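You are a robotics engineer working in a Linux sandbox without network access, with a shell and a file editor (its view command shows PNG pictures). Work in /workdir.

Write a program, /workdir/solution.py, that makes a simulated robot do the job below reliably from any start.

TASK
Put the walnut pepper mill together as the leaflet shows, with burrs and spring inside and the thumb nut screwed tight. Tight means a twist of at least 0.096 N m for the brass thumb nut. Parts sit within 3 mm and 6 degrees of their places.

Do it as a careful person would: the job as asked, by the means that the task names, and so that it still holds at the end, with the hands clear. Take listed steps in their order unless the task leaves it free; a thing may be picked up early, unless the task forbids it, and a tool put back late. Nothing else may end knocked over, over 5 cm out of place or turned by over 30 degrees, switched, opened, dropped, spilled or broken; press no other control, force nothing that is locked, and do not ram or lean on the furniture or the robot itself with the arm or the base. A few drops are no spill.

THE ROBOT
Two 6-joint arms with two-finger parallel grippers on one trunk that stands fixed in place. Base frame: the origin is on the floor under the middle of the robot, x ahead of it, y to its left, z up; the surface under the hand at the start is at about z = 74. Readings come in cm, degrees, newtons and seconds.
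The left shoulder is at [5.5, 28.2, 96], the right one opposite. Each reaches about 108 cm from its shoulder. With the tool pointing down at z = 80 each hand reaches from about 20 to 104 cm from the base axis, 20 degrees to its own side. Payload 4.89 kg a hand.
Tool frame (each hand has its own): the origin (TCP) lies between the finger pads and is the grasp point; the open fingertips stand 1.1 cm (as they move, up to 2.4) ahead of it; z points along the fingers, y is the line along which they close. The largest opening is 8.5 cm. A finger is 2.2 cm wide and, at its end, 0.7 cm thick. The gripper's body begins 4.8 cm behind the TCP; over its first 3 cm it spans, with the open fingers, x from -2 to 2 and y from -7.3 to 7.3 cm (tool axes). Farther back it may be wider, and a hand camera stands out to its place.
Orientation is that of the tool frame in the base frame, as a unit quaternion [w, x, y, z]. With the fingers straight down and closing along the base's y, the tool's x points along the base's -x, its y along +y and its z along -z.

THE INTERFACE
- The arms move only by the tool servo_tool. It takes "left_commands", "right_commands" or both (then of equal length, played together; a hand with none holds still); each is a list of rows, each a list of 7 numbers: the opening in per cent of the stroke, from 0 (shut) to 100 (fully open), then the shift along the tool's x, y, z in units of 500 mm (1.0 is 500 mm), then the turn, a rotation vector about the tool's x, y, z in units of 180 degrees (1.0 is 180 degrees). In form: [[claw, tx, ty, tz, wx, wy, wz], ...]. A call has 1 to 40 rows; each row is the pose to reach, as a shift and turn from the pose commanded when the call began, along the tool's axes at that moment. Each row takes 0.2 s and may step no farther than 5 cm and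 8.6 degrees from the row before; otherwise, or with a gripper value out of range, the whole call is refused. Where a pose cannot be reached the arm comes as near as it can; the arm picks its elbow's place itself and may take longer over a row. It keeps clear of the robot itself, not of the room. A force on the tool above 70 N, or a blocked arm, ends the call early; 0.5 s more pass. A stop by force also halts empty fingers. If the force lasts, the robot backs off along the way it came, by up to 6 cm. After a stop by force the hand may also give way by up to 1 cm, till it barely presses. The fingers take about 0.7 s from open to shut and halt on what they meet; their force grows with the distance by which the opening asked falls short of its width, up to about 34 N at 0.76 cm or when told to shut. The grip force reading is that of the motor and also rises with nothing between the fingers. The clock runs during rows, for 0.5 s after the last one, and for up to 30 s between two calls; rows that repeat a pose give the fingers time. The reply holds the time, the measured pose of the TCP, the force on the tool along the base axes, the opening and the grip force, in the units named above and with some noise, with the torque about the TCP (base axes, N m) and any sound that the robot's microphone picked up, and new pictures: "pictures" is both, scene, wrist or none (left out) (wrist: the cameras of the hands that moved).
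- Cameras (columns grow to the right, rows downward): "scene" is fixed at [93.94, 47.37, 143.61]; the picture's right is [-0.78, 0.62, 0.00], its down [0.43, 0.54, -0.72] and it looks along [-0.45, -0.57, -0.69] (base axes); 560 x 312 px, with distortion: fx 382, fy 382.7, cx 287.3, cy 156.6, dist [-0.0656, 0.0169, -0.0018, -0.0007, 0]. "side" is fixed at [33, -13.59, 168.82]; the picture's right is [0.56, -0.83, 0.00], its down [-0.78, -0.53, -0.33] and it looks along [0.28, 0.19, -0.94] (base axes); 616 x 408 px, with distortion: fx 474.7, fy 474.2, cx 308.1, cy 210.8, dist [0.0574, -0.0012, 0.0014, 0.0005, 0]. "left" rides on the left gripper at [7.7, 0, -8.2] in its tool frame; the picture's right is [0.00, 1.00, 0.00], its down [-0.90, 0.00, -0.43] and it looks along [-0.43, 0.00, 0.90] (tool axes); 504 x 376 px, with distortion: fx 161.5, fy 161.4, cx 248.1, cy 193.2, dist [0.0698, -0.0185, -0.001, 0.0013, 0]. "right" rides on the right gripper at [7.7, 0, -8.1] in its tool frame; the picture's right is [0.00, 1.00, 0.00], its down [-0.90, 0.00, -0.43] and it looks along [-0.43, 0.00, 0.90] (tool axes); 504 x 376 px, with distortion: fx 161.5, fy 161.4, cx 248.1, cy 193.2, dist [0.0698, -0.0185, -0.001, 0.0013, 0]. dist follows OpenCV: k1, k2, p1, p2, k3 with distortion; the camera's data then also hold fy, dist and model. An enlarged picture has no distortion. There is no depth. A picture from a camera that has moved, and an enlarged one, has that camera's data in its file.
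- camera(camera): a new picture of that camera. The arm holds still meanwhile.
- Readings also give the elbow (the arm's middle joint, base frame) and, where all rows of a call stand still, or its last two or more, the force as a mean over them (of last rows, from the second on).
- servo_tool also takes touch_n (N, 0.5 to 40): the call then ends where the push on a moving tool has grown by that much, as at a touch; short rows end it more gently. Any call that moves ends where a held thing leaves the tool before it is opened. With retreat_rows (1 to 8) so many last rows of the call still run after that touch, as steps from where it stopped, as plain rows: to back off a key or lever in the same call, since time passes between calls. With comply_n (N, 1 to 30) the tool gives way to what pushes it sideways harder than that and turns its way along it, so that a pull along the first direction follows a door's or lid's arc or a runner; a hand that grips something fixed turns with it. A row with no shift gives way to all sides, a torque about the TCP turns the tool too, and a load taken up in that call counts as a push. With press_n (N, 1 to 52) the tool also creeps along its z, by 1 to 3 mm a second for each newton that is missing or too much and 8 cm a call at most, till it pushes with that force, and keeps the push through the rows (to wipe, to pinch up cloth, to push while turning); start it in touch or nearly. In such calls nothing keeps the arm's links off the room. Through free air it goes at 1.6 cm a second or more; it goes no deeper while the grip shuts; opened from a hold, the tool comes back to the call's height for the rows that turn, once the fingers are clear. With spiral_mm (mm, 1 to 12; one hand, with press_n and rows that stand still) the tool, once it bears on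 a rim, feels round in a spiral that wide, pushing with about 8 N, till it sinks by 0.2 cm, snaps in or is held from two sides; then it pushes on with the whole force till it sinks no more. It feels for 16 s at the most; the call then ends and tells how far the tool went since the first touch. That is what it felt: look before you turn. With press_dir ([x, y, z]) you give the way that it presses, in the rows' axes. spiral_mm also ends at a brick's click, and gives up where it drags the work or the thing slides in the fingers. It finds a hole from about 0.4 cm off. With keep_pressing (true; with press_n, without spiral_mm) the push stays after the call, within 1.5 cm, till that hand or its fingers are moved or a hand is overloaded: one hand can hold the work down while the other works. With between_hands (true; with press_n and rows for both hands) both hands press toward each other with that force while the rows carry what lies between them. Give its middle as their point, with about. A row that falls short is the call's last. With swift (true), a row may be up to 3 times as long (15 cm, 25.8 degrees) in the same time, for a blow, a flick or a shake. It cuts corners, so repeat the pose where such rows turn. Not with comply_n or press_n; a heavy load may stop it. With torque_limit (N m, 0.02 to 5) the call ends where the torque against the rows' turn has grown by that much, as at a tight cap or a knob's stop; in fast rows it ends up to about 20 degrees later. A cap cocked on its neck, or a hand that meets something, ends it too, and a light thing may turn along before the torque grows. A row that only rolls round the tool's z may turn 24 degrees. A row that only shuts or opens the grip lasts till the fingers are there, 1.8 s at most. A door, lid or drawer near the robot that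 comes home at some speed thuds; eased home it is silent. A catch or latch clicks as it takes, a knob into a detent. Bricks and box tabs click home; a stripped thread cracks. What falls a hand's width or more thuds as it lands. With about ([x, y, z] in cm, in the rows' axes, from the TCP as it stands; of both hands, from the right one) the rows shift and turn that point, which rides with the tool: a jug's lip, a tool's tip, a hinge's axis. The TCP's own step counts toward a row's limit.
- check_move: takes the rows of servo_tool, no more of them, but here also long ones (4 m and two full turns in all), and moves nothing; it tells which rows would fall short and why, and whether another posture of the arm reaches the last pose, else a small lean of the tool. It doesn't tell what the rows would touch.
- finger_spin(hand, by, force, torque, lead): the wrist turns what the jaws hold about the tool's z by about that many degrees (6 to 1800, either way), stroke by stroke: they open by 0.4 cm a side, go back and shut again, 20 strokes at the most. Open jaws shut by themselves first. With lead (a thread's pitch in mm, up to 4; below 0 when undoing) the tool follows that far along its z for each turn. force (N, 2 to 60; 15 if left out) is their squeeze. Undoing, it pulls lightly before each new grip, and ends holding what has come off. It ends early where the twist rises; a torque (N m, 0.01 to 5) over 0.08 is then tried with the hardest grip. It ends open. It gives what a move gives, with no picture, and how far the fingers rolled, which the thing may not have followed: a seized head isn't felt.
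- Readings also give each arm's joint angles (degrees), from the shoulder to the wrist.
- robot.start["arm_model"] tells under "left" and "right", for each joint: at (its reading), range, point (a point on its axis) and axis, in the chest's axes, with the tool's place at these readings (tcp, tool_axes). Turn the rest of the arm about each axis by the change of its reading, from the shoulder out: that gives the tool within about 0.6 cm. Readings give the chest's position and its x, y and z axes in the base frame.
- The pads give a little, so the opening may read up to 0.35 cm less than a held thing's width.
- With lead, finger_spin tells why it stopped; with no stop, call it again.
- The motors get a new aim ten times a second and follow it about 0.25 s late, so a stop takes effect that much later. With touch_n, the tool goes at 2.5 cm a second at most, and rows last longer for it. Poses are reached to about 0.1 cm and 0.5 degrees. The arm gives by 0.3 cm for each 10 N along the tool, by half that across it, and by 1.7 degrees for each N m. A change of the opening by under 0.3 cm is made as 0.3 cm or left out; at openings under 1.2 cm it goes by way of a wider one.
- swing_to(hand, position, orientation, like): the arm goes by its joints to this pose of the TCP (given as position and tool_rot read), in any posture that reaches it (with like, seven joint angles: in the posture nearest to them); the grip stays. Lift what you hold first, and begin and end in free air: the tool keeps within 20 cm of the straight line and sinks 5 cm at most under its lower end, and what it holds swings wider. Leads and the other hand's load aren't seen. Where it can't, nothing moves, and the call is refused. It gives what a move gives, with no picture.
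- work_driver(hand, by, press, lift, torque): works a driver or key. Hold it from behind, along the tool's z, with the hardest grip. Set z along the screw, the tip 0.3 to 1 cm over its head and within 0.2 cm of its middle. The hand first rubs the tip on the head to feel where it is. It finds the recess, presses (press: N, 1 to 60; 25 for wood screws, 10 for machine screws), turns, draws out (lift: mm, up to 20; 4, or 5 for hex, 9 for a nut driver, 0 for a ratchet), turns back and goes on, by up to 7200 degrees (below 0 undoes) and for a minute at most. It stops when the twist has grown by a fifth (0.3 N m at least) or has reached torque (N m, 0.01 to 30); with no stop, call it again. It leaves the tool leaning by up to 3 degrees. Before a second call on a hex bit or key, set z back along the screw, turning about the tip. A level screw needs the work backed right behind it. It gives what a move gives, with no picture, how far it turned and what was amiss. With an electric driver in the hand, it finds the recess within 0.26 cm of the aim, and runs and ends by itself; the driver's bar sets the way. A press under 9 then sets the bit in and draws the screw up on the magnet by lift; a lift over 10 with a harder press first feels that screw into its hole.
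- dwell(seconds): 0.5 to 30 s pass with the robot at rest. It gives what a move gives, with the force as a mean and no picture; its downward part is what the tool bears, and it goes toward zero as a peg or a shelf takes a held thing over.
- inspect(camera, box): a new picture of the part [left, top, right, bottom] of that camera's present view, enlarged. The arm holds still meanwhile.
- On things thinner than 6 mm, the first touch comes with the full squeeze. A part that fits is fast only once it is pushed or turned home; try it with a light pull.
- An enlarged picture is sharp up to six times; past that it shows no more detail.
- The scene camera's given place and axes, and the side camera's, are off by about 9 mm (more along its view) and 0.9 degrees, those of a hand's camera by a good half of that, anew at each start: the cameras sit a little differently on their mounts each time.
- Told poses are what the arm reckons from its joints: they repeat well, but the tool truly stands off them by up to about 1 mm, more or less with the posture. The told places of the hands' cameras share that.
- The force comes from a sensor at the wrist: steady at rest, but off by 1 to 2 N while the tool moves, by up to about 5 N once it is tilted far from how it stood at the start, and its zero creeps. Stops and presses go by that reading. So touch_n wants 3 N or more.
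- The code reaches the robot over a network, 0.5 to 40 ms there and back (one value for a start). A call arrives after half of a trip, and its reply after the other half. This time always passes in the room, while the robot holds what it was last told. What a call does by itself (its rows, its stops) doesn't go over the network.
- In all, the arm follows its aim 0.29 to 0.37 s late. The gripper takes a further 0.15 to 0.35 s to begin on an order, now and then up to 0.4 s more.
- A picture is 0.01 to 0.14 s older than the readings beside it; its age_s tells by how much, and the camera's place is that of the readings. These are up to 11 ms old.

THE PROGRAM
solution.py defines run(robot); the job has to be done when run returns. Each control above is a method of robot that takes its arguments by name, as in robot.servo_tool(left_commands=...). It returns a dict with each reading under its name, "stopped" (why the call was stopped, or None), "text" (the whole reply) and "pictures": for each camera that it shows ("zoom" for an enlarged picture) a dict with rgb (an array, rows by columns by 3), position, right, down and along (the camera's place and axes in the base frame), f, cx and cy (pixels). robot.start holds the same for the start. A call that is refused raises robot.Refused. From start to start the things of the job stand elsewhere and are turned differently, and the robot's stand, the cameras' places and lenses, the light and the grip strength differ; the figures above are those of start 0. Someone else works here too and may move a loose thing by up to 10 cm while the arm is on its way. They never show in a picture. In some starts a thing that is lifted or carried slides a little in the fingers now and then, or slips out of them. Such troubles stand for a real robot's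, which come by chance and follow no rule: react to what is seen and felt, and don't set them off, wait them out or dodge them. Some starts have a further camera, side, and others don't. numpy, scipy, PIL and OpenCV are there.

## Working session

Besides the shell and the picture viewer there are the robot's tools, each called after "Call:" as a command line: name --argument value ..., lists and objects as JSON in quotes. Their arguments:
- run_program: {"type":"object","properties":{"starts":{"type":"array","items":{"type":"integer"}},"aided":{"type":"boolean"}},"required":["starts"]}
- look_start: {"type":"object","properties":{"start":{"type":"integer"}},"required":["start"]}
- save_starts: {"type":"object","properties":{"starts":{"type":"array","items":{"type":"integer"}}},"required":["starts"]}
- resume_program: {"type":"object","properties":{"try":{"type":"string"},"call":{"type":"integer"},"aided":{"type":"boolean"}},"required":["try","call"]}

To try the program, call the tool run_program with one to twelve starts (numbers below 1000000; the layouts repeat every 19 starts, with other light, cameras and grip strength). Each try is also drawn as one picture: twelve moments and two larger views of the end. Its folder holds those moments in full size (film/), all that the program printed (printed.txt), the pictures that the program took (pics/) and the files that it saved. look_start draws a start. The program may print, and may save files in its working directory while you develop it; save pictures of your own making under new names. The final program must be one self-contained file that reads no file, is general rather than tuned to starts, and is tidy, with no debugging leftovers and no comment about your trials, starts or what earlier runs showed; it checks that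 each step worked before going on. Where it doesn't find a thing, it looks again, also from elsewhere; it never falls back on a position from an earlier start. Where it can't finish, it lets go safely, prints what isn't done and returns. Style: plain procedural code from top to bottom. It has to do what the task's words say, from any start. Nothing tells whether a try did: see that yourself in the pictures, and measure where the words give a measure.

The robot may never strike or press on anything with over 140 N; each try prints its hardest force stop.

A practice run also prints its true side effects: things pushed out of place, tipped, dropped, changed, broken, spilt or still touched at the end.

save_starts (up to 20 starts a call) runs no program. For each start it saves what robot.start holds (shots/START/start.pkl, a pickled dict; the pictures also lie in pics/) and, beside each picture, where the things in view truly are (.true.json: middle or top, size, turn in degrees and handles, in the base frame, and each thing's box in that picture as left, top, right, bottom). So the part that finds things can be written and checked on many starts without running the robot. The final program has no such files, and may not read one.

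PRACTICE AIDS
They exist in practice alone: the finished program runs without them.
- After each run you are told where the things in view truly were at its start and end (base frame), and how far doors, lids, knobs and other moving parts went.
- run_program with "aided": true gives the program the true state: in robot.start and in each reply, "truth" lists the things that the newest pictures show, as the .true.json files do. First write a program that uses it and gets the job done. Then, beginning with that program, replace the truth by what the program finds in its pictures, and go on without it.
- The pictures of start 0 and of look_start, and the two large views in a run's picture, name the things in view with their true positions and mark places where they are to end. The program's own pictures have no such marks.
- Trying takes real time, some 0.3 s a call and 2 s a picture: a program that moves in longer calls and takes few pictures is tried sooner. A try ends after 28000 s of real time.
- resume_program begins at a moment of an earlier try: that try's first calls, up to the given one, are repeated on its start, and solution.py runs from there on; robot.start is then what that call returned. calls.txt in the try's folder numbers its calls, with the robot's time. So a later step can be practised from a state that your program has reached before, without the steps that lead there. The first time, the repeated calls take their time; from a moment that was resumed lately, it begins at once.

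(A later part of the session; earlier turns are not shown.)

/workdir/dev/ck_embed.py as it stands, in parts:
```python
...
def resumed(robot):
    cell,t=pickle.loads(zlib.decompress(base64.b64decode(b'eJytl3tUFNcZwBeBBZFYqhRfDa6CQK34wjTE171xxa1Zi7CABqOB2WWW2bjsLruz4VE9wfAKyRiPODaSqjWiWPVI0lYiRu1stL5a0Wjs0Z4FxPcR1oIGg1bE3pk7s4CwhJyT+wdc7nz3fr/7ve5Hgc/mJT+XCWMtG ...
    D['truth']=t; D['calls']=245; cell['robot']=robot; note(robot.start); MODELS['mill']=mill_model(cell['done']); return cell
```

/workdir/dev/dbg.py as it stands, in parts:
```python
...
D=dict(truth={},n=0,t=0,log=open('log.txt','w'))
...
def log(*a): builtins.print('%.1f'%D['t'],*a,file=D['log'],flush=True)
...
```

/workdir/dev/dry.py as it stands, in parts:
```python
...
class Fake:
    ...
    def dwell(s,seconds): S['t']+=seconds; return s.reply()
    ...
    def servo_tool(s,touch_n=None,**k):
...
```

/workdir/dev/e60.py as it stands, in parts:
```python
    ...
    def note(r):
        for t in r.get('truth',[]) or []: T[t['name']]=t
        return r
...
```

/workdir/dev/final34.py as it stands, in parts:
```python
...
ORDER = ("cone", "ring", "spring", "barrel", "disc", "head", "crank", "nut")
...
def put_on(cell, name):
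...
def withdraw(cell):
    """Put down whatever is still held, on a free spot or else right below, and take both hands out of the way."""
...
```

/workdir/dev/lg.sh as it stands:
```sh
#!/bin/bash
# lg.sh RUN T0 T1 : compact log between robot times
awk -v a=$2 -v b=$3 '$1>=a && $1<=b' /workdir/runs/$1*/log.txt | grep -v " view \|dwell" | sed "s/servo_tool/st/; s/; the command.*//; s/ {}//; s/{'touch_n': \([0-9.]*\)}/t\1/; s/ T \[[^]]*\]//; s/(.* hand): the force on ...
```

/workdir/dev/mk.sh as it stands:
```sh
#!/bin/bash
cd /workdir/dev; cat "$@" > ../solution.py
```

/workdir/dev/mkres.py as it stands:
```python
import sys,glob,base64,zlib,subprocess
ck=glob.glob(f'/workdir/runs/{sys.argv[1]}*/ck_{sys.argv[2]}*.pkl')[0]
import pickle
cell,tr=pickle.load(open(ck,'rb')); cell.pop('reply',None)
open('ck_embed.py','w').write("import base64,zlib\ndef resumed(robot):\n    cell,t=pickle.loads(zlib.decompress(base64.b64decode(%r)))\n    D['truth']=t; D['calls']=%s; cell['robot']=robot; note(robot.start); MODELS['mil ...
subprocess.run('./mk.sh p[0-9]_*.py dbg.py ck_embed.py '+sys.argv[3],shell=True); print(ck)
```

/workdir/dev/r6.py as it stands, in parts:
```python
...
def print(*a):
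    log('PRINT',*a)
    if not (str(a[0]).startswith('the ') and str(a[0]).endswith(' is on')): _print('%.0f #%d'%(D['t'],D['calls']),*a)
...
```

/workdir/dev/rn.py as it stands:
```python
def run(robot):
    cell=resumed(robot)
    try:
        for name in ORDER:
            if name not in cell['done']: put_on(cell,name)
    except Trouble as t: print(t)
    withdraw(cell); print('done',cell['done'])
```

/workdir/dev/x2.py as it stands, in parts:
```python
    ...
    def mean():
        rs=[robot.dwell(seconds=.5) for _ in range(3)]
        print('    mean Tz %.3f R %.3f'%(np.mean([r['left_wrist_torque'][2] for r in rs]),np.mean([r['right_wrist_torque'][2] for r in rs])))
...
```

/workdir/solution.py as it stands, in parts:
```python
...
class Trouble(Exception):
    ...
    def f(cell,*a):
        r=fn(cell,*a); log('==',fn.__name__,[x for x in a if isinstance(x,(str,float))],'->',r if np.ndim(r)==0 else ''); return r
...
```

```bash
cd /workdir/dev; cat > t64.py <<'EOF'
import re,sys,numpy as np
for run in sys.argv[1:]:
    L=open('/workdir/runs/%s/log.txt'%run).read().split('\n')
    print(run); cur=[]; grp=[]
    for l in L:
        if ' dwell ' in l:
            cur.append(float(re.search(r' T \[([^\]]*)\]',l).group(1).split(',')[2]))
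        else:
            if cur: grp.append(np.mean(cur)); cur=[]
            if 'finger_spin' in l: print('  ',l[:20],l[l.find(' T '):][:230]); grp=[]
            if 'prove_twist' in l: print('  ',' '.join('%.0f'%(1000*(g-grp[0])) for g in grp),'zero %.3f'%grp[0]); grp=[]
EOF
python t64.py 036_start215 036_start223 036_start216; python mkres.py 036_start214 nut_561 rn.py; cat > r7.py <<'EOF'
_c2=control
def control(cell,name,**a):
    r=_c2(cell,name,**a)
    if name!='inspect': log('   yaws',[D['truth'][n]['yaw'] for n in ('foot','barrel','head','crank','nut')],D['truth']['crank']['tilt'])
    return r
def run(robot):
    cell=resumed(robot)
    note(robot.camera(camera='scene'))
    try:
        for name in ORDER:
            if name not in cell['done']: put_on(cell,name)
    except Trouble as t: print(t)
    withdraw(cell); print('done',cell['done'])
EOF
python mkres.py 036_start214 nut_561 r7.py
```

```text
036_start215
   949.5 #368 finger_sp  T [-0.05, 0.01, -0.01] w 2.92 j7 -60.1  fingers rolled: 600.0 | strokes: 5
   994.4 #372 finger_sp  T [-0.05, 0.1, 0.01] w 3.08 j7 -60.3  fingers rolled: 600.0 | strokes: 5
   1039.8 #376 finger_s  T [-0.05, 0.1, 0.0] w 3.12 j7 -60.2  fingers rolled: 600.0 | strokes: 5
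   1071.3 #380 finger_s  T [-0.03, 0.05, 0.01] w 2.96 j7 -78.1 the twist at the wrist rose to the torque asked for fingers rolled: 284.0 | strokes: 4 | stopped: the twist at the wrist rose to the torque asked for
   0 97 67 80 63 63 53 50 37 -3 -20 3 17 7 -17 0 7 -33 -10 10 33 63 73 117 97 107 107 93 110 93 93 97 87 87 87 60 60 zero 0.013
   1268.6 #536 finger_s  T [-0.04, 0.1, 0.01] w 3.04 j7 12.9 the twist at the wrist rose to the torque asked for fingers rolled: 160.0 | strokes: 4 | stopped: the twist at the wrist rose to the torque asked for
   0 140 77 80 77 53 57 47 10 -10 -13 3 17 17 10 -7 10 -43 -27 10 40 57 87 103 117 73 123 113 127 117 67 117 123 93 80 73 67 zero 0.013
036_start223
   636.4 #277 finger_sp  T [0.05, -0.04, -0.02] w 3.04 j7 59.9  fingers rolled: 600.0 | strokes: 5
   681.4 #281 finger_sp  T [0.04, -0.06, -0.01] w 3.13 j7 60.5  fingers rolled: 600.0 | strokes: 5
   726.7 #285 finger_sp  T [0.0, -0.1, -0.02] w 2.94 j7 60.4  fingers rolled: 600.0 | strokes: 5
   758.8 #289 finger_sp  T [0.02, -0.11, -0.04] w 3.04 j7 90.9 the twist at the wrist rose to the torque asked for fingers rolled: 288.0 | strokes: 4 | stopped: the twist at the wrist rose to the torque asked for
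   0 102 122 135 135 128 138 135 122 125 112 108 102 82 68 55 78 45 -22 28 -8 28 28 5 18 -18 -18 5 22 72 78 105 105 115 142 132 128 zero -0.025
036_start216
   662.2 #283 finger_sp  T [0.03, 0.0, 0.02] w 3.08 j7 59.8  fingers rolled: 600.0 | strokes: 5
   707.9 #287 finger_sp  T [0.0, -0.04, 0.03] w 2.97 j7 59.4  fingers rolled: 600.0 | strokes: 5
   753.8 #291 finger_sp  T [0.05, -0.01, 0.0] w 2.9 j7 60.4  fingers rolled: 600.0 | strokes: 5
   786.3 #295 finger_sp  T [0.08, -0.03, 0.0] w 3.04 j7 96.8 the twist at the wrist rose to the torque asked for fingers rolled: 281.0 | strokes: 4 | stopped: the twist at the wrist rose to the torque asked for
   0 -10 -13 27 77 103 133 110 150 167 157 170 143 147 110 140 123 127 90 90 83 67 47 -0 -0 13 17 17 0 13 -37 -13 7 27 67 100 137 zero 0.023
/workdir/runs/036_start214/ck_nut_561.pkl
/workdir/runs/036_start214/ck_nut_561.pkl
```

Call:
resume_program --try "036_start214" --call 561 --aided true

```text
start 214: the program ran to its end; ended at 1930 s after 146 calls; force stops 0; side effects: none; picture: runs/037_start214/film.png
truly, at the start (base frame, cm): mill foot middle [73.9, 13.2, 82.6], turned 138.0 degrees; white cone burr middle [59.0, -7.0, 76.0], turned -144.0 degrees; grey ring burr middle [50.1, -11.1, 74.9], turned -14.0 degrees; steel spring middle [73.3, -4.9, 76.4], turned 161.0 degrees; walnut barrel middle [65.8, 22.8, 79.6], turned 13.0 degrees; brass bearing disc middle [72.9, -28.0, 75.7], turned 5.0 degrees; walnut mill head middle [64.9, -21.7, 76.4], turned -101.0 degrees; brass crank middle [50.1, 7.5, 75.9], turned -163.0 degrees; brass thumb nut middle [48.2, -16.2, 74.9], turned -82.0 degrees; grey plastic board middle [65.8, -3.8, 74.6], turned -90.0 degrees
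truly, at the end (base frame, cm): mill foot middle [62.7, 2.2, 82.6], turned -78.0 degrees; white cone burr middle [62.7, 2.2, 77.4], turned 12.0 degrees; grey ring burr middle [62.8, 2.2, 77.5], turned 59.0 degrees; steel spring middle [62.8, 2.2, 79.4], turned 168.0 degrees; walnut barrel middle [62.7, 2.1, 81.0], turned 0.0 degrees; brass bearing disc middle [62.7, 2.2, 85.3], turned 46.0 degrees; walnut mill head middle [62.8, 2.1, 87.0], turned -88.0 degrees; brass crank middle [62.2, 4.5, 89.3], turned 102.0 degrees; brass thumb nut middle [62.7, 2.2, 90.1], turned 26.0 degrees; herb rub tin middle [38.8, 61.5, 75.2], turned -79.0 degrees; brown gift box right inner wall middle [39.5, 70.8, 74.1], turned to -0.0 degrees (shut 90.0, open 0.0); brown gift box right wall top middle [39.5, 73.8, 74.1], turned to -0.0 degrees (shut 90.0, open 0.0); brown gift box right outer wall middle [39.5, 76.9, 74.1], turned to -0.0 degrees (shut 90.0, open 0.0); brown gift box right back ear middle [47.3, 77.8, 74.1], turned to 0.0 degrees (shut 90.0, open 0.0)
truly, parts that move: brown gift box right inner wall turns from 90 (shut) to 0 (open) degrees: -0 at the start, -0 to -0 on the way, -0 at the end; brown gift box right wall top turns from 90 (shut) to 0 (open) degrees: -0 at the start, -0 to -0 on the way, -0 at the end; brown gift box right outer wall turns from 90 (shut) to 0 (open) degrees: -0 at the start, -0 to -0 on the way, -0 at the end; brown gift box right back ear turns from 90 (shut) to 0 (open) degrees: 0 at the start, 0 to 0 on the way, 0 at the end
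the nut stands a twist of 0.19 N m
the nut is on
done ['cone', 'ring', 'spring', 'barrel', 'disc', 'head', 'crank', 'nut']
```

```bash
cd /workdir/dev; awk '/yaws/{y=$3" "$4" "$5" "$6; if(y!=p){print last; print $0}; p=y} !/yaws/{last=substr($0,1,150)}' ../runs/037_start214/log.txt; ./lg.sh 037_start214 1600 1632 200 | grep "st left"; python t64.py 037_start214; cat > e61.py <<'EOF'
import numpy as np, json
def run(robot):
    s=robot.start
    hand='left' if s['left_grip_width']<s['right_grip_width'] else 'right'
    T={}
    def note(r):
        for t in r.get('truth',[]) or []: T[t['name']]=t
        return r
    note(s)
    note(robot.camera(camera=hand))
    def tw(n=3):
        rs=[note(robot.dwell(seconds=.5)) for _ in range(n)]
        return np.mean([r[hand+'_wrist_torque'][2] for r in rs]),rs[-1]
    def sv(rows,**k): return note(robot.servo_tool(**{hand+'_commands':rows},**k))
    def state(tag,z,r0=None):
        t,r=tw(4); n=T['brass thumb nut']; f=T.get('mill foot',{})
        print(tag,'tw %.3f'%(t-z),'w',r[hand+'_grip_width'],'gf',r[hand+'_grasp_force'],'j7',r[hand+'_joint angles'][6],'nut',n['yaw'],'foot',f.get('yaw'),'crank',T['brass crank']['yaw'],r0 and r0['stopped'])
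    z,_=tw(8)
    def shut(): sv([[0,0,0,0,0,0,0]]*3)
    def back(a):
        sv([[35,0,0,0,0,0,0]]*3); sv([[35,0,0,0,0,0,-a*k/8/180] for k in (1,2,3,4,5,6,7,8,8)])
    for tag,step,n,kw in (('slow',3,20,{}),('slow',3,20,dict(torque_limit=.15)),('mid',8,8,{}),('mid',8,8,dict(torque_limit=.15)),('fast',23,3,{}),('fast',23,3,dict(torque_limit=.18)),('fast',23,3,{}),('swift',25,3,dict(swift=True)),('swift',70,1,dict(swift=True)),('swift',70,1,dict(swift=True))):
        shut(); j0=robot.dwell(seconds=.5)[hand+'_joint angles'][6]
        try: r=sv([[0,0,0,0,0,0,step*min(k,n)/180] for k in range(1,n+2)],**kw)
        except robot.Refused as e: print('refused',e); continue
        state((tag,kw),z,r); back(abs(r[hand+'_joint angles'][6]-j0))
    state('open',z)
EOF
cp e61.py ../solution.py
```

```text
1584.3 #562 servo_tool right 14 {} [ 60.68 -15.78  95.42] F [0.4, 0.4, 0.0] T [-0.06, 0.06, 0.0] w 3.6 j7 -3.7  
1584.3    yaws [-78.0, -1.0, -88.0, 102.0, 3.0] 9
1626.7 #579 servo_tool left 3 {} [63.17  2.86 77.41] F [-0.3, 1.4, 2.3] T [0.25, -0.2, 0.1] w 5.61 j7 48.8  
1626.7    yaws [-78.0, 0.0, -88.0, 102.0, -11.0] 9
1823.0 #617 servo_tool right 2 {} [62.76  2.16 91.72] F [0.8, 1.1, -0.4] T [-0.06, 0.02, 0.15] w 2.01 j7 1.0  
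1823.0    yaws [-78.0, -1.0, -88.0, 102.0, 26.0] 1
1845.0 #639 dwell right 0 {'seconds': 0.5} [62.73  2.15 91.7 ] F [-0.3, 0.2, -0.2] T [0.1, 0.02, 0.01] w 1.97 j7 8.8  
1845.0    yaws [-78.0, 0.0, -88.0, 102.0, 26.0] 1
1847.0 #641 servo_tool right 2 {} [62.73  2.15 91.7 ] F [-0.1, 0.1, -0.2] T [-0.04, -0.03, 0.07] w 1.97 j7 10.4  
1847.0    yaws [-78.0, -1.0, -88.0, 102.0, 26.0] 1
1849.0 #643 dwell right 0 {'seconds': 0.5} [62.73  2.15 91.7 ] F [-0.1, 0.7, -0.3] T [-0.11, -0.09, 0.06] w 1.97 j7 10.4  
1849.0    yaws [-78.0, 0.0, -88.0, 102.0, 26.0] 1
1879.0 #673 servo_tool right 2 {} [62.75  2.16 91.69] F [-0.8, 0.7, -0.4] T [-0.07, -0.12, 0.08] w 1.97 j7 22.2  
1879.0    yaws [-78.0, -1.0, -88.0, 102.0, 26.0] 1
1881.0 #675 dwell right 0 {'seconds': 0.5} [62.75  2.16 91.69] F [-1.0, 0.9, -0.3] T [-0.13, -0.13, 0.04] w 1.97 j7 22.3  
1881.0    yaws [-78.0, 0.0, -88.0, 102.0, 26.0] 1
1883.0 #677 servo_tool right 2 {} [62.75  2.17 91.69] F [0.4, 0.6, -0.3] T [-0.03, 0.03, 0.08] w 1.97 j7 23.6  
1883.0    yaws [-78.0, -1.0, -88.0, 102.0, 26.0] 1
1887.0 #681 servo_tool right 2 {} [62.75  2.17 91.69] F [-0.1, 0.8, -0.3] T [-0.08, -0.05, 0.17] w 1.97 j7 25.0  
1887.0    yaws [-78.0, -1.0, -89.0, 102.0, 26.0] 1
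1888.0 #682 dwell right 0 {'seconds': 0.5} [62.74  2.16 91.69] F [-0.7, 0.9, -0.5] T [-0.1, -0.1, 0.13] w 1.97 j7 25.1  
1888.0    yaws [-78.0, -1.0, -88.0, 102.0, 26.0] 1
1891.0 #685 servo_tool right 2 {} [62.75  2.17 91.69] F [0.4, 0.1, -0.3] T [-0.05, 0.05, 0.21] w 1.97 j7 26.5  
1891.0    yaws [-78.0, -1.0, -89.0, 102.0, 26.0] 1
1899.5 #693 servo_tool right 3 {} [62.74  2.17 91.7 ] F [-0.4, 0.4, -0.3] T [-0.04, -0.06, 0.0] w 2.99 j7 28.4  
1899.5    yaws [-78.0, 0.0, -88.0, 102.0, 26.0] 1
1611.5 #575 st left 16 [67.09  9.9  94.41] F [0.2, 1.6, 2.2] w 8.53 j7 41.3  
1618.8 #576 st left 18 t10 [67.11  9.84 78.18] F [0.3, 1.6, 2.2] w 8.53 j7 41.4  
1623.0 #577 st left 18 t6 [63.16  2.86 77.4 ] F [0.2, 1.8, 2.2] w 8.53 j7 48.8  
1624.5 #578 st left 3 [63.16  2.86 77.4 ] F [0.0, 1.9, 1.9] w 6.26 j7 48.8  
1626.7 #579 st left 3 [63.17  2.86 77.41] F [-0.3, 1.4, 2.3] w 5.61 j7 48.8  
037_start214
   1688.8 #594 finger_s  T [-0.06, -0.07, 0.0] w 2.92 j7 60.7  fingers rolled: 600.0 | strokes: 5
   1733.6 #598 finger_s  T [-0.08, -0.11, 0.0] w 3.03 j7 60.1  fingers rolled: 600.0 | strokes: 5
   1778.3 #602 finger_s  T [-0.11, -0.08, 0.0] w 3.09 j7 59.9  fingers rolled: 600.0 | strokes: 5
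   1809.5 #606 finger_s  T [-0.14, -0.04, 0.0] w 2.99 j7 69.9 the twist at the wrist rose to the torque asked for fingers rolled: 277.0 | strokes: 4 | stopped: the twist at the wrist rose to the torque asked for
```

Call:
resume_program --try "036_start215" --call 383 --aided true

```text
start 215: the program ran to its end; ended at 1199 s after 91 calls; force stops 0; side effects: pm foot is still touched; pm nut is still touched; picture: runs/038_start215/film.png
truly, at the start (base frame, cm): mill foot middle [62.1, 18.9, 82.6], turned 75.0 degrees; white cone burr middle [50.3, -6.4, 74.8], turned -31.0 degrees; grey ring burr middle [52.4, 7.5, 76.1], turned 154.0 degrees; steel spring middle [77.4, 11.1, 76.4], turned -96.0 degrees; walnut barrel middle [76.1, 26.0, 79.6], turned 65.0 degrees; brass bearing disc middle [74.2, 5.2, 75.7], turned -85.0 degrees; walnut mill head middle [76.8, -5.4, 76.4], turned 149.0 degrees; brass crank middle [53.5, -15.9, 76.3], turned 31.0 degrees; brass thumb nut middle [53.5, -20.9, 76.1], turned 150.0 degrees; grey plastic board middle [65.8, 3.0, 74.6], turned -90.0 degrees; pepper mill leaflet middle [92.4, 5.7, 87.3], turned -90.0 degrees
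truly, at the end (base frame, cm): mill foot middle [62.1, 18.9, 82.6], turned 74.0 degrees; white cone burr middle [62.1, 18.8, 77.4], turned -17.0 degrees; grey ring burr middle [62.1, 18.9, 77.5], turned 171.0 degrees; steel spring middle [62.1, 18.8, 79.4], turned -9.0 degrees; walnut barrel middle [62.1, 18.8, 81.0], turned 49.0 degrees; brass bearing disc middle [62.2, 18.8, 85.3], turned -83.0 degrees; walnut mill head middle [62.2, 18.8, 87.0], turned 161.0 degrees; brass crank middle [59.8, 19.5, 89.3], turned 163.0 degrees; brass thumb nut middle [62.1, 18.9, 90.1], turned -107.0 degrees; grey plastic board middle [65.8, 3.0, 74.6], turned -90.0 degrees; pepper mill leaflet middle [92.4, 5.7, 87.3], turned -90.0 degrees
truly, parts that move: brown gift box right inner wall turns from 90 (shut) to 0 (open) degrees: -0 at the start, -0 to -0 on the way, -0 at the end
('slow', {}) tw -0.028 w 1.96 gf 22.8 j7 -59.8 nut -106.0 foot 75.0 crank 164.0 None
('slow', {'torque_limit': 0.15}) tw 0.040 w 1.96 gf 22.9 j7 -33.2 nut -107.0 foot 75.0 crank 164.0 stopped in row 13 (left hand): the torque grew by the amount asked; the commanded pose is now the measured one
('mid', {}) tw 0.010 w 1.96 gf 22.8 j7 -64.0 nut -107.0 foot 75.0 crank 164.0 None
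('mid', {'torque_limit': 0.15}) tw 0.012 w 1.96 gf 22.8 j7 -34.5 nut -107.0 foot 75.0 crank 164.0 stopped in row 6 (left hand): the torque grew by the amount asked; the commanded pose is now the measured one
('fast', {}) tw -0.018 w 1.96 gf 22.6 j7 -68.5 nut -107.0 foot 75.0 crank 164.0 None
('fast', {'torque_limit': 0.18}) tw -0.030 w 1.96 gf 22.7 j7 -42.5 nut -107.0 foot 74.0 crank 164.0 stopped in row 3 (left hand): the torque grew by the amount asked; the commanded pose is now the measured one
('fast', {}) tw -0.013 w 1.96 gf 22.5 j7 -68.3 nut -107.0 foot 74.0 crank 164.0 None
('swift', {'swift': True}) tw -0.030 w 1.96 gf 22.6 j7 -74.5 nut -107.0 foot 74.0 crank 163.0 None
refused row 1 steps farther than a row can; nothing moved
refused row 1 steps farther than a row can; nothing moved
open tw 0.000 w 1.96 gf 22.4 j7 1.4 nut -107.0 foot 74.0 crank 163.0 None
```

```bash
cd /workdir/dev; cat dv.py | head -30; sed -n 73,175p p6_handle.py; sed -n 100,150p p3_arm.py; ./lg.sh 036_start214 330 720 170 | grep -v "guesses\|checkpoint\|stands_well" | cut -c1-150 | head -90
```

```text
import os,sys,pickle,glob,time
import numpy as np
np.set_printoptions(precision=3, suppress=True, linewidth=160)
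for _f in sorted(glob.glob('/workdir/dev/p[0-9]_*.py')): exec(compile(open(_f).read(),_f,'exec'))
from PIL import Image, ImageDraw
def L(f): return pickle.load(open(f,'rb'))
CAL0={'right':np.array([0.235,0.55,0.236,0.049,-0.192,-0.327]),'left':np.array([-0.594,0.104,0.82,-0.369,0.243,-0.157])}
def told(z):
    u,s,v=np.linalg.svd(np.array([z['right'],z['down'],z['along']]).T); return frame(z['position'],u@v)
def V(z,cal=CAL0,blocks=()):
    c=cal[z['cam']]
    return make_view(z['rgb'],told(z)@frame(c[:3],turn(c[3:])),z['f'],z['cx'],z['cy'],blocks)
def draw(view,items,s=1.0,text='',crop=None,gamma=0.7):
    im=np.uint8(255*(np.clip(view['image'],0,255)/255)**gamma)
    o=np.zeros(2)
    if crop is not None:
        c,half=crop; u,d=project(view,c); h=half*view['f']/d; o=u-h; s=s/(2*h)
        im=cv2.warpAffine(im,np.array([[s,0,-o[0]*s+s/2-.5],[0,s,-o[1]*s+s/2-.5]]),(int(round(2*h*s)),)*2,flags=cv2.INTER_CUBIC)
    elif s!=1: im=cv2.resize(im,None,fx=s,fy=s,interpolation=cv2.INTER_CUBIC)
    m=Image.fromarray(im); d=ImageDraw.Draw(m)
    for model,pose in items:
        P,u,n,l=outline(model,pose,view)
        if len(P)<3: continue
        g,w=nearest_edges(view,u,n,1.5)
        for a,b,ww in zip((u-o+.5)*s-.5,n,w):
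            t=b[::-1]*[1,-1]*1.2
            d.line([tuple(a-t),tuple(a+t)],fill=(0,255,0) if ww>.4 else (255,0,0))
    d.text((3,3),text,fill=(255,0,255))
    return m
def grid(ims,cols,out='/workdir/pics/s.png'):
def plan_mount(cell, name, hands=HANDS):
    """The best (hand, grip, opening) that takes a part from where it lies straight to its seat, or None."""
    tilt, plans = angle(cell["parts"][name][:3, 2], UP), []
    for hand, (rank, lean) in itertools.product(hands if tilt < 40 else (), enumerate(LEANS[name])):
        seats = seat_ratings(cell, hand, name, upright_grip(name, 0, lean), range(0, 360, 15))
        for extra, spin in itertools.product((0, 0.3) if name == "crank" or tilt > 8 else (0,), range(0, 360, 15)):
            fitting = [worth for turned_by, worth in seats.items() if name not in KEYED or (turned_by - spin) % 90 == 0]
            if name == "crank":
                fitting = seat_ratings(cell, hand, name, upright_grip(name, spin, lean), range(0, 360, 90)).values()
            grips = [upright_grip(name, spin, lean, extra)] if fitting else []
            plans += [(worth + max(fitting) - 0.5 * rank - extra, hand, held, opening)
                      for worth, held, opening in pick_ratings(cell, hand, name, grips)]
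    return max(plans, key=lambda plan: plan[0])[1:] if plans else None


def shifting_grips(cell, name):
    """Grips with which a part can be carried elsewhere and, where it doesn't stand, turned toward upright.

    The pads keep clear of the floor both as the part lies now and as it will land.
    """
    part, all_round = cell["parts"][name], range(0, 360, 15)
    tilt, down = angle(part[:3, 2], UP), -part[2, :3]
    if tilt < 40:
        crank = name == "crank"
        points = [(0, (0, 0, 0))] + [(0.3, (0, 0, 0))] * (tilt > 8 or crank) + [(0.9, KNOB)] * crank
        leans = (25, 45, 60) if name == "mill" else (0, 25, -25, 45)
        return [upright_grip(name, spin, lean, extra, at)
                for spin in all_round for lean in leans for extra, at in points]
    centre = KNOB + 1.35 * UP if name == "crank" and tilt < 125 else WAIST[name] * UP
    middle = place(part, centre)
    floor, grips = (down, middle[2] - ground(cell, middle) - 0.2), []
    for spins_tried, leans in ((heading_of(down) + np.array([-15, 0, 15, 165, 180, 195]), (35, 45, 55, 65, 90, 115)),
                               (all_round if tilt > 125 else (), (120, 135, 150, 180))):
        for spin, lean, sign in itertools.product(spins_tried, leans, (-1, 1)):
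            landing = tool_rot(spin, sign * (0 if lean < 70 else 35 if lean < 100 else 90))[:, 2]
            reach = min(((MODELS[name]["skin"] - centre) @ landing).max() - 0.15, 0.9 if lean < 70 else np.inf)
            grips.append(grip_on(name, tool_rot(spin, sign * lean), centre, [floor, (landing, reach)]))
    return grips


def makeshift_grips(cell, name):
    """Grips from above that only serve to take a part out of a tight place."""
    part, grips = cell["parts"][name], []
    axes = [part[:3, 2 if abs(part[2, 2]) < 0.7 else 0], cell["board"][:3, 0]]
    for centre in (0.4 * UP, KNOB + 1.1 * UP, np.divide(KNOB, 2)) if name == "crank" else (MODELS[name]["middle"],):
        middle = place(part, centre)
        floor = -part[2, :3], middle[2] - ground(cell, middle) - 0.2
        grips += [grip_on(name, part[:3, :3].T @ tool_rot(heading_of(axis) + spin, lean), centre, [floor], aside)
                  for axis in axes for spin in range(0, 360, 90) for lean in (0, -25, 25) for aside in (0, -0.5, 0.5)]
    return [held for held in grips if 0.8 < grip_width(name, held) < STROKE - 1.6]


def ways_down(name, held):
    """(cost, lean of the hand) for setting a load down, the cheapest first: upright, or as near to it as may be."""
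    half = MODELS[name]["half"]
    steepest, ways = np.degrees(np.arctan2(half[:2].max(), half[2])), []
    for lean in np.arange(-60, 61, 2.5):
        tilt = angle(tool_rot(0, lean) @ held[:3, 2], UP)
        costs = [rest / 60 + abs(tilt - rest) / 20 for rest in (*TOPPLED.get(name, ()), 180)]
        ways.append((min(1.5 * tilt / steepest, *costs) + abs(lean) / 1000, lean))
    return sorted(ways)


def plan_shift(cell, name, hands=HANDS):
    """The best (hand, grip, opening) for moving a part to a better place, or None."""
    for grips in (shifting_grips, makeshift_grips):
        plans = [(worth - 1.5 * ways_down(name, held)[0][0] - 0.1 * np.hypot(*held[:2, 3]), hand, held, opening)
                 for hand in hands for worth, held, opening in pick_ratings(cell, hand, name, grips(cell, name))]
        if plans:
            return max(plans, key=lambda plan: plan[0])[1:]
    return None


def free_spots(cell, name, near):
    """Places on the board with room all round, a little way from where a part was, the best first."""
    spots = place(cell["board"], lattice([8, 22, 0], 2) - [1, 0, 0])
    spots = spots[np.linalg.norm((spots - near)[:, :2], axis=1) > 4]
    room = np.full(len(spots), 6.0)
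    for other, pose in cell["parts"].items():
        points = place(pose, MODELS[other]["skin"])
        gaps = np.linalg.norm(spots[:, None, :2] - points[:, :2], axis=2) - 0.4 * (points[:, 2] - spots[:, 2:])
        room = np.minimum(room, gaps.min(1) - MODELS[name]["half"][0] + 1)
    unhandy = np.abs(spots[:, 1]) + np.abs(spots[:, 0] - 62)
    cost = 0.02 * np.linalg.norm(spots - near, axis=1) + (0.2 if name == "mill" else 0.08) * unhandy - room
    return spots[np.argsort(cost)]


def plan_set_down(cell, hand):
    """The best pose on the board for the load; one that will lie on its side is turned to face a hand."""
    arm = cell["arms"][hand]
    name, held = arm["load"]
    things, spots = obstacles(cell, hand), free_spots(cell, name, arm["pose"][:3, 3])[:48:4]
    for _, lean in ways_down(name, held)[::2]:
        places = []
        for (rank, spot), heading in itertools.product(enumerate(spots), range(0, 360, 20)):
            part = frame(rot=tool_rot(heading, lean)) @ held
            part = at_rest(cell, name, shifted(part, spot - place(part, MODELS[name]["middle"])))
            worth = rate(cell, hand, shifted(part @ inverse(held), 0.3 * UP), arm["width"] + 1.2, things, True)
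            if worth is not None:
                places.append((worth - 0.15 * rank + abs(part[1, 2]), part))
        if places:
            return max(places, key=lambda pair: pair[0])[1]
    raise Trouble("there is no room to put the %s down" % name)


def at_rest(cell, name, pose):
    """A part's pose, raised or lowered till it touches the board or the table."""
    points = place(pose, MODELS[name]["edges"][:, :3])
    return shifted(pose, (ground(cell, points, -0.3) - points[:, 2]).max() * UP)


def board_rim(cell, depth):
    x, y = np.linspace(-1, 1, 70), np.linspace(-1, 1, 140)
    rim = np.concatenate([np.c_[x, 0 * x + s] for s in (-1, 1)] + [np.c_[0 * y + s, y] for s in (-1, 1)])
    return place(cell["board"], np.c_[rim * BOARD[:2], np.full(len(rim), -depth)])


def obstacles(cell, hand, without=(), other_arm=True):
    """Points on all that a hand has to keep clear of, with a weight for each."""
    groups = [(board_rim(cell, 0.7), 1.0), (board_rim(cell, 0), 8.0)]
    groups += [(place(pose, MODELS[name]["skin"]), 1.0) for name, pose in cell["parts"].items() if name not in without]
    if other_arm:
        arm = cell["arms"][OTHER[hand]]
        stance = posture(arm, arm["pose"], 8)
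        boxes = gripper_boxes(arm["pose"], arm["width"]) + (link_boxes(stance["joints"]) if stance else [])
        groups.append((points_on(boxes), 0.6))
    return np.concatenate([g[0] for g in groups]), np.concatenate([np.full(len(g[0]), g[1]) for g in groups])


def clearance(cell, boxes, things):
    """The least room between boxes and the things, the table and the leaflet behind the board."""
    points, weights = things
    least = 3.0
    for (pose, half, worth), distances in zip(boxes, cdist([box[0][:3, 3] for box in boxes], points)):
        near = distances < np.sqrt(half @ half) + 3
        if near.any():
            over = np.abs(pose[:3, :3].T @ (points[near] - pose[:3, 3]).T) - half[:, None]
            gaps = np.linalg.norm(np.maximum(over, 0), axis=0) + np.minimum(over.max(0), 0)
            least = min(least, worth * (gaps * weights[near]).min())
    corners = np.array([place(pose, CORNERS * half) for pose, half, _ in boxes])
    worth = np.array([[box[2]] for box in boxes])
    x, _, z = np.moveaxis(place(inverse(cell["board"]), corners), -1, 0)
    leaflet = BOARD[0] + LEAFLET_GAP + np.minimum(LEAFLET_SLOPE * (z + BOARD[2]), LEAFLET_DEPTH) - x
    floor = (corners[..., 2] - ground(cell, corners, 0.15)) * np.where(worth == 1, 8, 1)
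    return min(least, (worth * np.minimum(leaflet, floor)).min())


def room_at(cell, hand, tool, width, things, loaded=False, leeway=0):
    """The room that a whole arm has at a tool pose; far below zero where it can't get there."""
    arm = cell["arms"][hand]
    stance = posture(arm, tool, leeway)
    if stance is None:
        return -9.0
    boxes = gripper_boxes(tool, width) + link_boxes(stance["joints"])
330.8 #114 st right 21 [51.61 -7.39 94.51] F [-0.5, 0.6, -0.8] w 4.83 j7 -1.6  
332.1 #115 st right 4 [ 50.3  -11.1   94.56] F [-1.1, 0.7, -1.2] w 4.83 j7 15.0  
332.1    rest ring [52] 0.71 [ 50.06 -11.06  73.94] z [-0.01  0.    1.  ] yaw 0.1
332.1 teeth 0
332.1 teeth 0
334.1 #117 st right 1 [ 50.3  -11.11  94.56] F [-0.8, 0.5, -1.0] w 4.83 j7 14.9  
340.6 #118 st right 16 t10 [ 50.33 -11.08  80.22] F [-0.1, 0.5, -0.7] w 4.83 j7 15.2  
340.6    rest ring [52, 53] 0.72 [ 50.07 -11.07  73.9 ] z [0.01 0.   1.  ] yaw 0.9
340.6 teeth 1.0
340.6 teeth 0
342.9 #120 st right 3 [ 50.35 -11.06  79.19] F [0.7, 0.5, 0.0] w 4.83 j7 14.5  
344.9 #121 st right 7 t6 [ 50.35 -11.08  76.71] F [-0.7, 0.1, 0.2] w 4.83 j7 14.5  
346.6 #122 st right 3 [ 50.35 -11.08  76.71] F [-0.8, -0.4, 0.0] w 3.09 j7 14.5  
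348.2 #123 st right 5 [ 50.37 -11.06  79.16] F [-0.3, 0.4, -1.6] w 3.09 j7 14.5  
348.2    fit ['ring'] [54] 0.67 [-1.01 -0.    2.6 ] z [ 0.45 -0.   -0.89] yaw 179.9
348.2    fit ['ring'] [54] 0.68 [-1.  -0.   2.6] z [ 0.45 -0.   -0.89] yaw 180.0
351.8 #125 st right 11 [ 50.33 -11.06  94.8 ] F [-0.2, 0.9, -1.5] w 3.09 j7 14.5  
353.6 #126 st right 6 [65.54 -7.62 94.84] F [-0.7, 0.0, -1.4] w 3.09 j7 42.0  
355.0 #128 st right 4 [72.55  3.27 94.78] F [-1.5, -0.2, -1.6] w 3.09 j7 48.2  
355.0    fit ['mill'] [55, 56] 0.52 [62.65  2.22 75.11] z [ 0. -0.  1.] yaw -168.1
355.0    fit ['ring'] [57] 0.71 [-1.14  0.    2.73] z [ 0.42 -0.   -0.91] yaw 180.0
355.0    fit ['ring'] [57] 0.72 [-1.13 -0.    2.73] z [ 0.42 -0.   -0.91] yaw -179.9
355.0 PRINT the ring can't be brought down to its seat with this grip
357.0 #131 st right 2 [72.58  3.25 95.  ] F [-1.1, 0.1, -1.1] w 3.09 j7 48.2  
357.8 #132 st right 1 [72.61  3.28 95.41] F [-1.0, 0.7, -1.6] w 3.09 j7 48.2  
361.5 #133 st right 17 [ 48.62 -41.13 104.19] F [-0.7, 0.2, -0.3] w 0.0 j7 -13.2 stopped in row 16 (right hand): the held thing left the tool
363.0 PRINT the ring has slipped out of the fingers
365.2 #135 st right 8 [ 63.33 -19.81 107.21] F [-0.6, -0.2, 0.1] w 8.53 j7 8.4  
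397.4 #142 st right 5 [ 68.32  -3.83 107.23] F [-0.4, -0.5, 0.3] w 8.53 j7 20.8  
431.4 #149 st right 14 [ 45.97 -46.06 105.24] F [0.2, 1.1, -0.4] w 8.53 j7 -25.7  
434.0 #150 st left 10 [ 47.18  13.96 107.18] F [0.5, 0.1, 0.2] w 8.53 j7 18.8  
467.2 #157 st left 10 [ 46.01  46.   105.21] F [0.0, -0.4, 0.2] w 8.53 j7 -25.3  
469.2 #158 st right 7 [ 47.34 -21.93 107.25] F [-0.6, 0.2, -0.4] w 8.53 j7 8.8  
501.9 #165 st right 7 [ 46.   -46.02 105.26] F [-0.6, 0.6, -0.1] w 8.53 j7 -25.6  
503.9 #166 st left 7 [ 63.04  32.01 107.2 ] F [0.1, 0.0, -0.4] w 8.53 j7 -3.4  
526.6 #173 st left 7 [ 46.03  45.98 105.2 ] F [0.6, -0.3, 0.5] w 8.53 j7 -25.3  
528.4 #174 st right 6 [ 63.46 -39.92 107.22] F [-0.7, 0.4, -0.1] w 8.53 j7 -11.6  
528.4 PRINT the ring has not been found
561.3 #181 st right 3 [ 63.47 -39.93 107.2 ] F [-0.5, 0.6, -0.6] w 1.5 j7 -11.6  
563.8 #182 st right 9 [ 63.33 -10.84 107.27] F [0.5, -0.4, 0.2] w 1.5 j7 16.6  
566.0 #184 st right 8 [ 63.32  14.94 107.16] F [-0.7, -0.7, -0.3] w 1.5 j7 35.1  
566.0    fit [] [94, 95] 0.34 [62.29  1.98 74.9 ] z [ 0.01 -0.    1.  ] yaw -168.0
566.0    fit [] [94, 95] 0.31 [62.59  2.36 75.08] z [-0.02 -0.01  1.  ] yaw -168.4
566.0    fit ['mill'] [94, 95] 0.57 [62.63  2.22 75.08] z [ 0. -0.  1.] yaw -167.7
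566.0 == find_on_shaft ['right', 'ring'] -> None
571.0 #186 st right 19 [ 45.96 -46.02 105.26] F [0.0, 0.0, -0.1] w 1.5 j7 -25.7  
573.8 #187 st left 11 [ 63.16  12.02 107.21] F [0.3, -0.1, 0.0] w 8.53 j7 15.7  
607.2 #194 st left 11 [ 45.95  45.98 105.18] F [0.8, -0.1, -0.2] w 8.53 j7 -25.4  
610.4 #195 st right 9 [ 63.32 -20.   107.21] F [-0.6, 0.5, -0.2] w 8.53 j7 8.3  
644.5 #202 st right 10 [ 47.63 -30.7   94.37] F [-0.1, 0.5, 0.1] w 4.83 j7 -8.2  
645.5 #203 st right 2 t10 [ 47.64 -30.68  94.27] F [-0.4, 0.2, -0.4] w 4.83 j7 -8.2  
645.5    rest ring [108] 0.58 [ 45.36 -31.26  75.62] z [ 0.97  0.22 -0.03] yaw -81.7
645.5 teeth 0
645.5 teeth 0
647.0 #205 st right 1 [ 47.78 -30.66  94.28] F [-0.9, -0.2, -0.3] w 4.83 j7 -7.7  
653.4 #206 st right 16 t10 [ 47.78 -30.7   79.93] F [-0.6, 0.1, -0.2] w 4.83 j7 -7.6  
653.4    rest ring [108, 109] 0.66 [ 45.32 -31.25  75.56] z [ 0.97  0.23 -0.  ] yaw -77.7
653.4 teeth 0
653.4 teeth 0
655.3 #208 st right 2 [ 47.72 -30.75  78.98] F [-0.4, 0.0, -0.4] w 4.83 j7 -8.4  
657.3 #209 st right 7 t6 [ 47.72 -30.74  76.48] F [-0.3, -0.5, 0.2] w 4.83 j7 -8.4  
658.9 #210 st right 3 [ 47.72 -30.74  76.47] F [-0.3, -0.4, 0.2] w 3.09 j7 -8.4  
660.5 #211 st right 5 [ 47.72 -30.74  78.97] F [-1.0, 0.5, -1.6] w 3.09 j7 -8.4  
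660.5    fit ['ring'] [110] 0.73 [ 1.09 -0.01  2.41] z [-0.71  0.01 -0.71] yaw -156.9
660.5    fit ['ring'] [110] 0.73 [ 1.1  -0.01  2.4 ] z [-0.71  0.01 -0.71] yaw -155.5
664.8 #213 st right 11 [ 47.66 -30.7   94.94] F [-1.2, 0.0, -2.1] w 3.09 j7 -8.4  
669.1 #214 st right 19 [ 61.87 -11.86  94.9 ] F [-1.4, -0.3, -0.5] w 3.09 j7 16.2  
676.2 #215 st right 17 t10 [ 61.9  -11.87  79.21] F [-0.9, 0.8, 0.0] w 3.09 j7 16.1  
679.9 #216 st right 17 t3.5 [ 61.96 -11.83  77.98] F [-0.8, 0.2, 0.6] w 3.09 j7 16.1 stopped in row 16 TOUCH
681.5 #217 st right 3 [ 61.96 -11.83  77.97] F [-1.1, 0.1, 0.3] w 4.39 j7 16.1  
684.5 #218 st right 12 [ 61.9  -11.86  94.25] F [-0.9, 0.9, -0.9] w 4.39 j7 16.1  
684.5 == shift ['ring'] -> None
688.6 #219 st right 1 [ 61.9  -11.88  94.46] F [-1.1, 0.5, -0.7] w 4.39 j7 16.1  
692.4 #220 st right 15 [ 63.01 -11.82  94.47] F [-0.2, 0.4, 0.0] w 4.79 j7 1.9  
692.4    rest ring [111] 0.70 [ 62.87 -11.85  75.2 ] z [-0. -0.  1.] yaw -16.8
692.4 teeth 0
692.4 teeth 0
694.5 #222 st right 1 [ 63.09 -11.78  94.49] F [-0.6, 0.1, -0.2] w 4.79 j7 1.9  
700.5 #223 st right 15 t10 [ 63.1  -11.8   81.37] F [0.3, 0.3, -0.1] w 4.79 j7 1.9  
700.5    rest ring [111, 112] 0.63 [ 62.88 -11.82  75.17] z [ 0.01 -0.    1.  ] yaw -15.8
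700.5 teeth 1.0
700.5 teeth 0
702.5 #225 st right 3 [ 63.16 -11.76  80.38] F [-0.9, -0.1, 0.2] w 4.79 j7 1.1  
704.5 #226 st right 7 t6 [ 63.19 -11.74  77.85] F [-1.3, 0.3, -0.4] w 4.79 j7 1.1  
706.1 #227 st right 3 [ 63.2  -11.74  77.86] F [-1.3, 0.1, -0.4] w 3.2 j7 1.2  
707.7 #228 st right 5 [ 63.18 -11.77  80.34] F [-0.4, -0.2, -1.1] w 3.2 j7 1.1  
707.7    fit ['ring'] [113] 0.65 [-0.94 -0.    2.58] z [ 0.45 -0.   -0.89] yaw -147.3
707.7    fit ['ring'] [113] 0.65 [-0.94 -0.    2.57] z [ 0.45 -0.   -0.89] yaw -147.3
711.0 #230 st right 10 [ 63.08 -11.81  94.69] F [-0.6, -0.3, -1.7] w 3.2 j7 1.1  
713.1 #231 st right 8 [65.37 -7.52 94.79] F [-0.2, 0.2, -1.1] w 3.2 j7 42.3  
```

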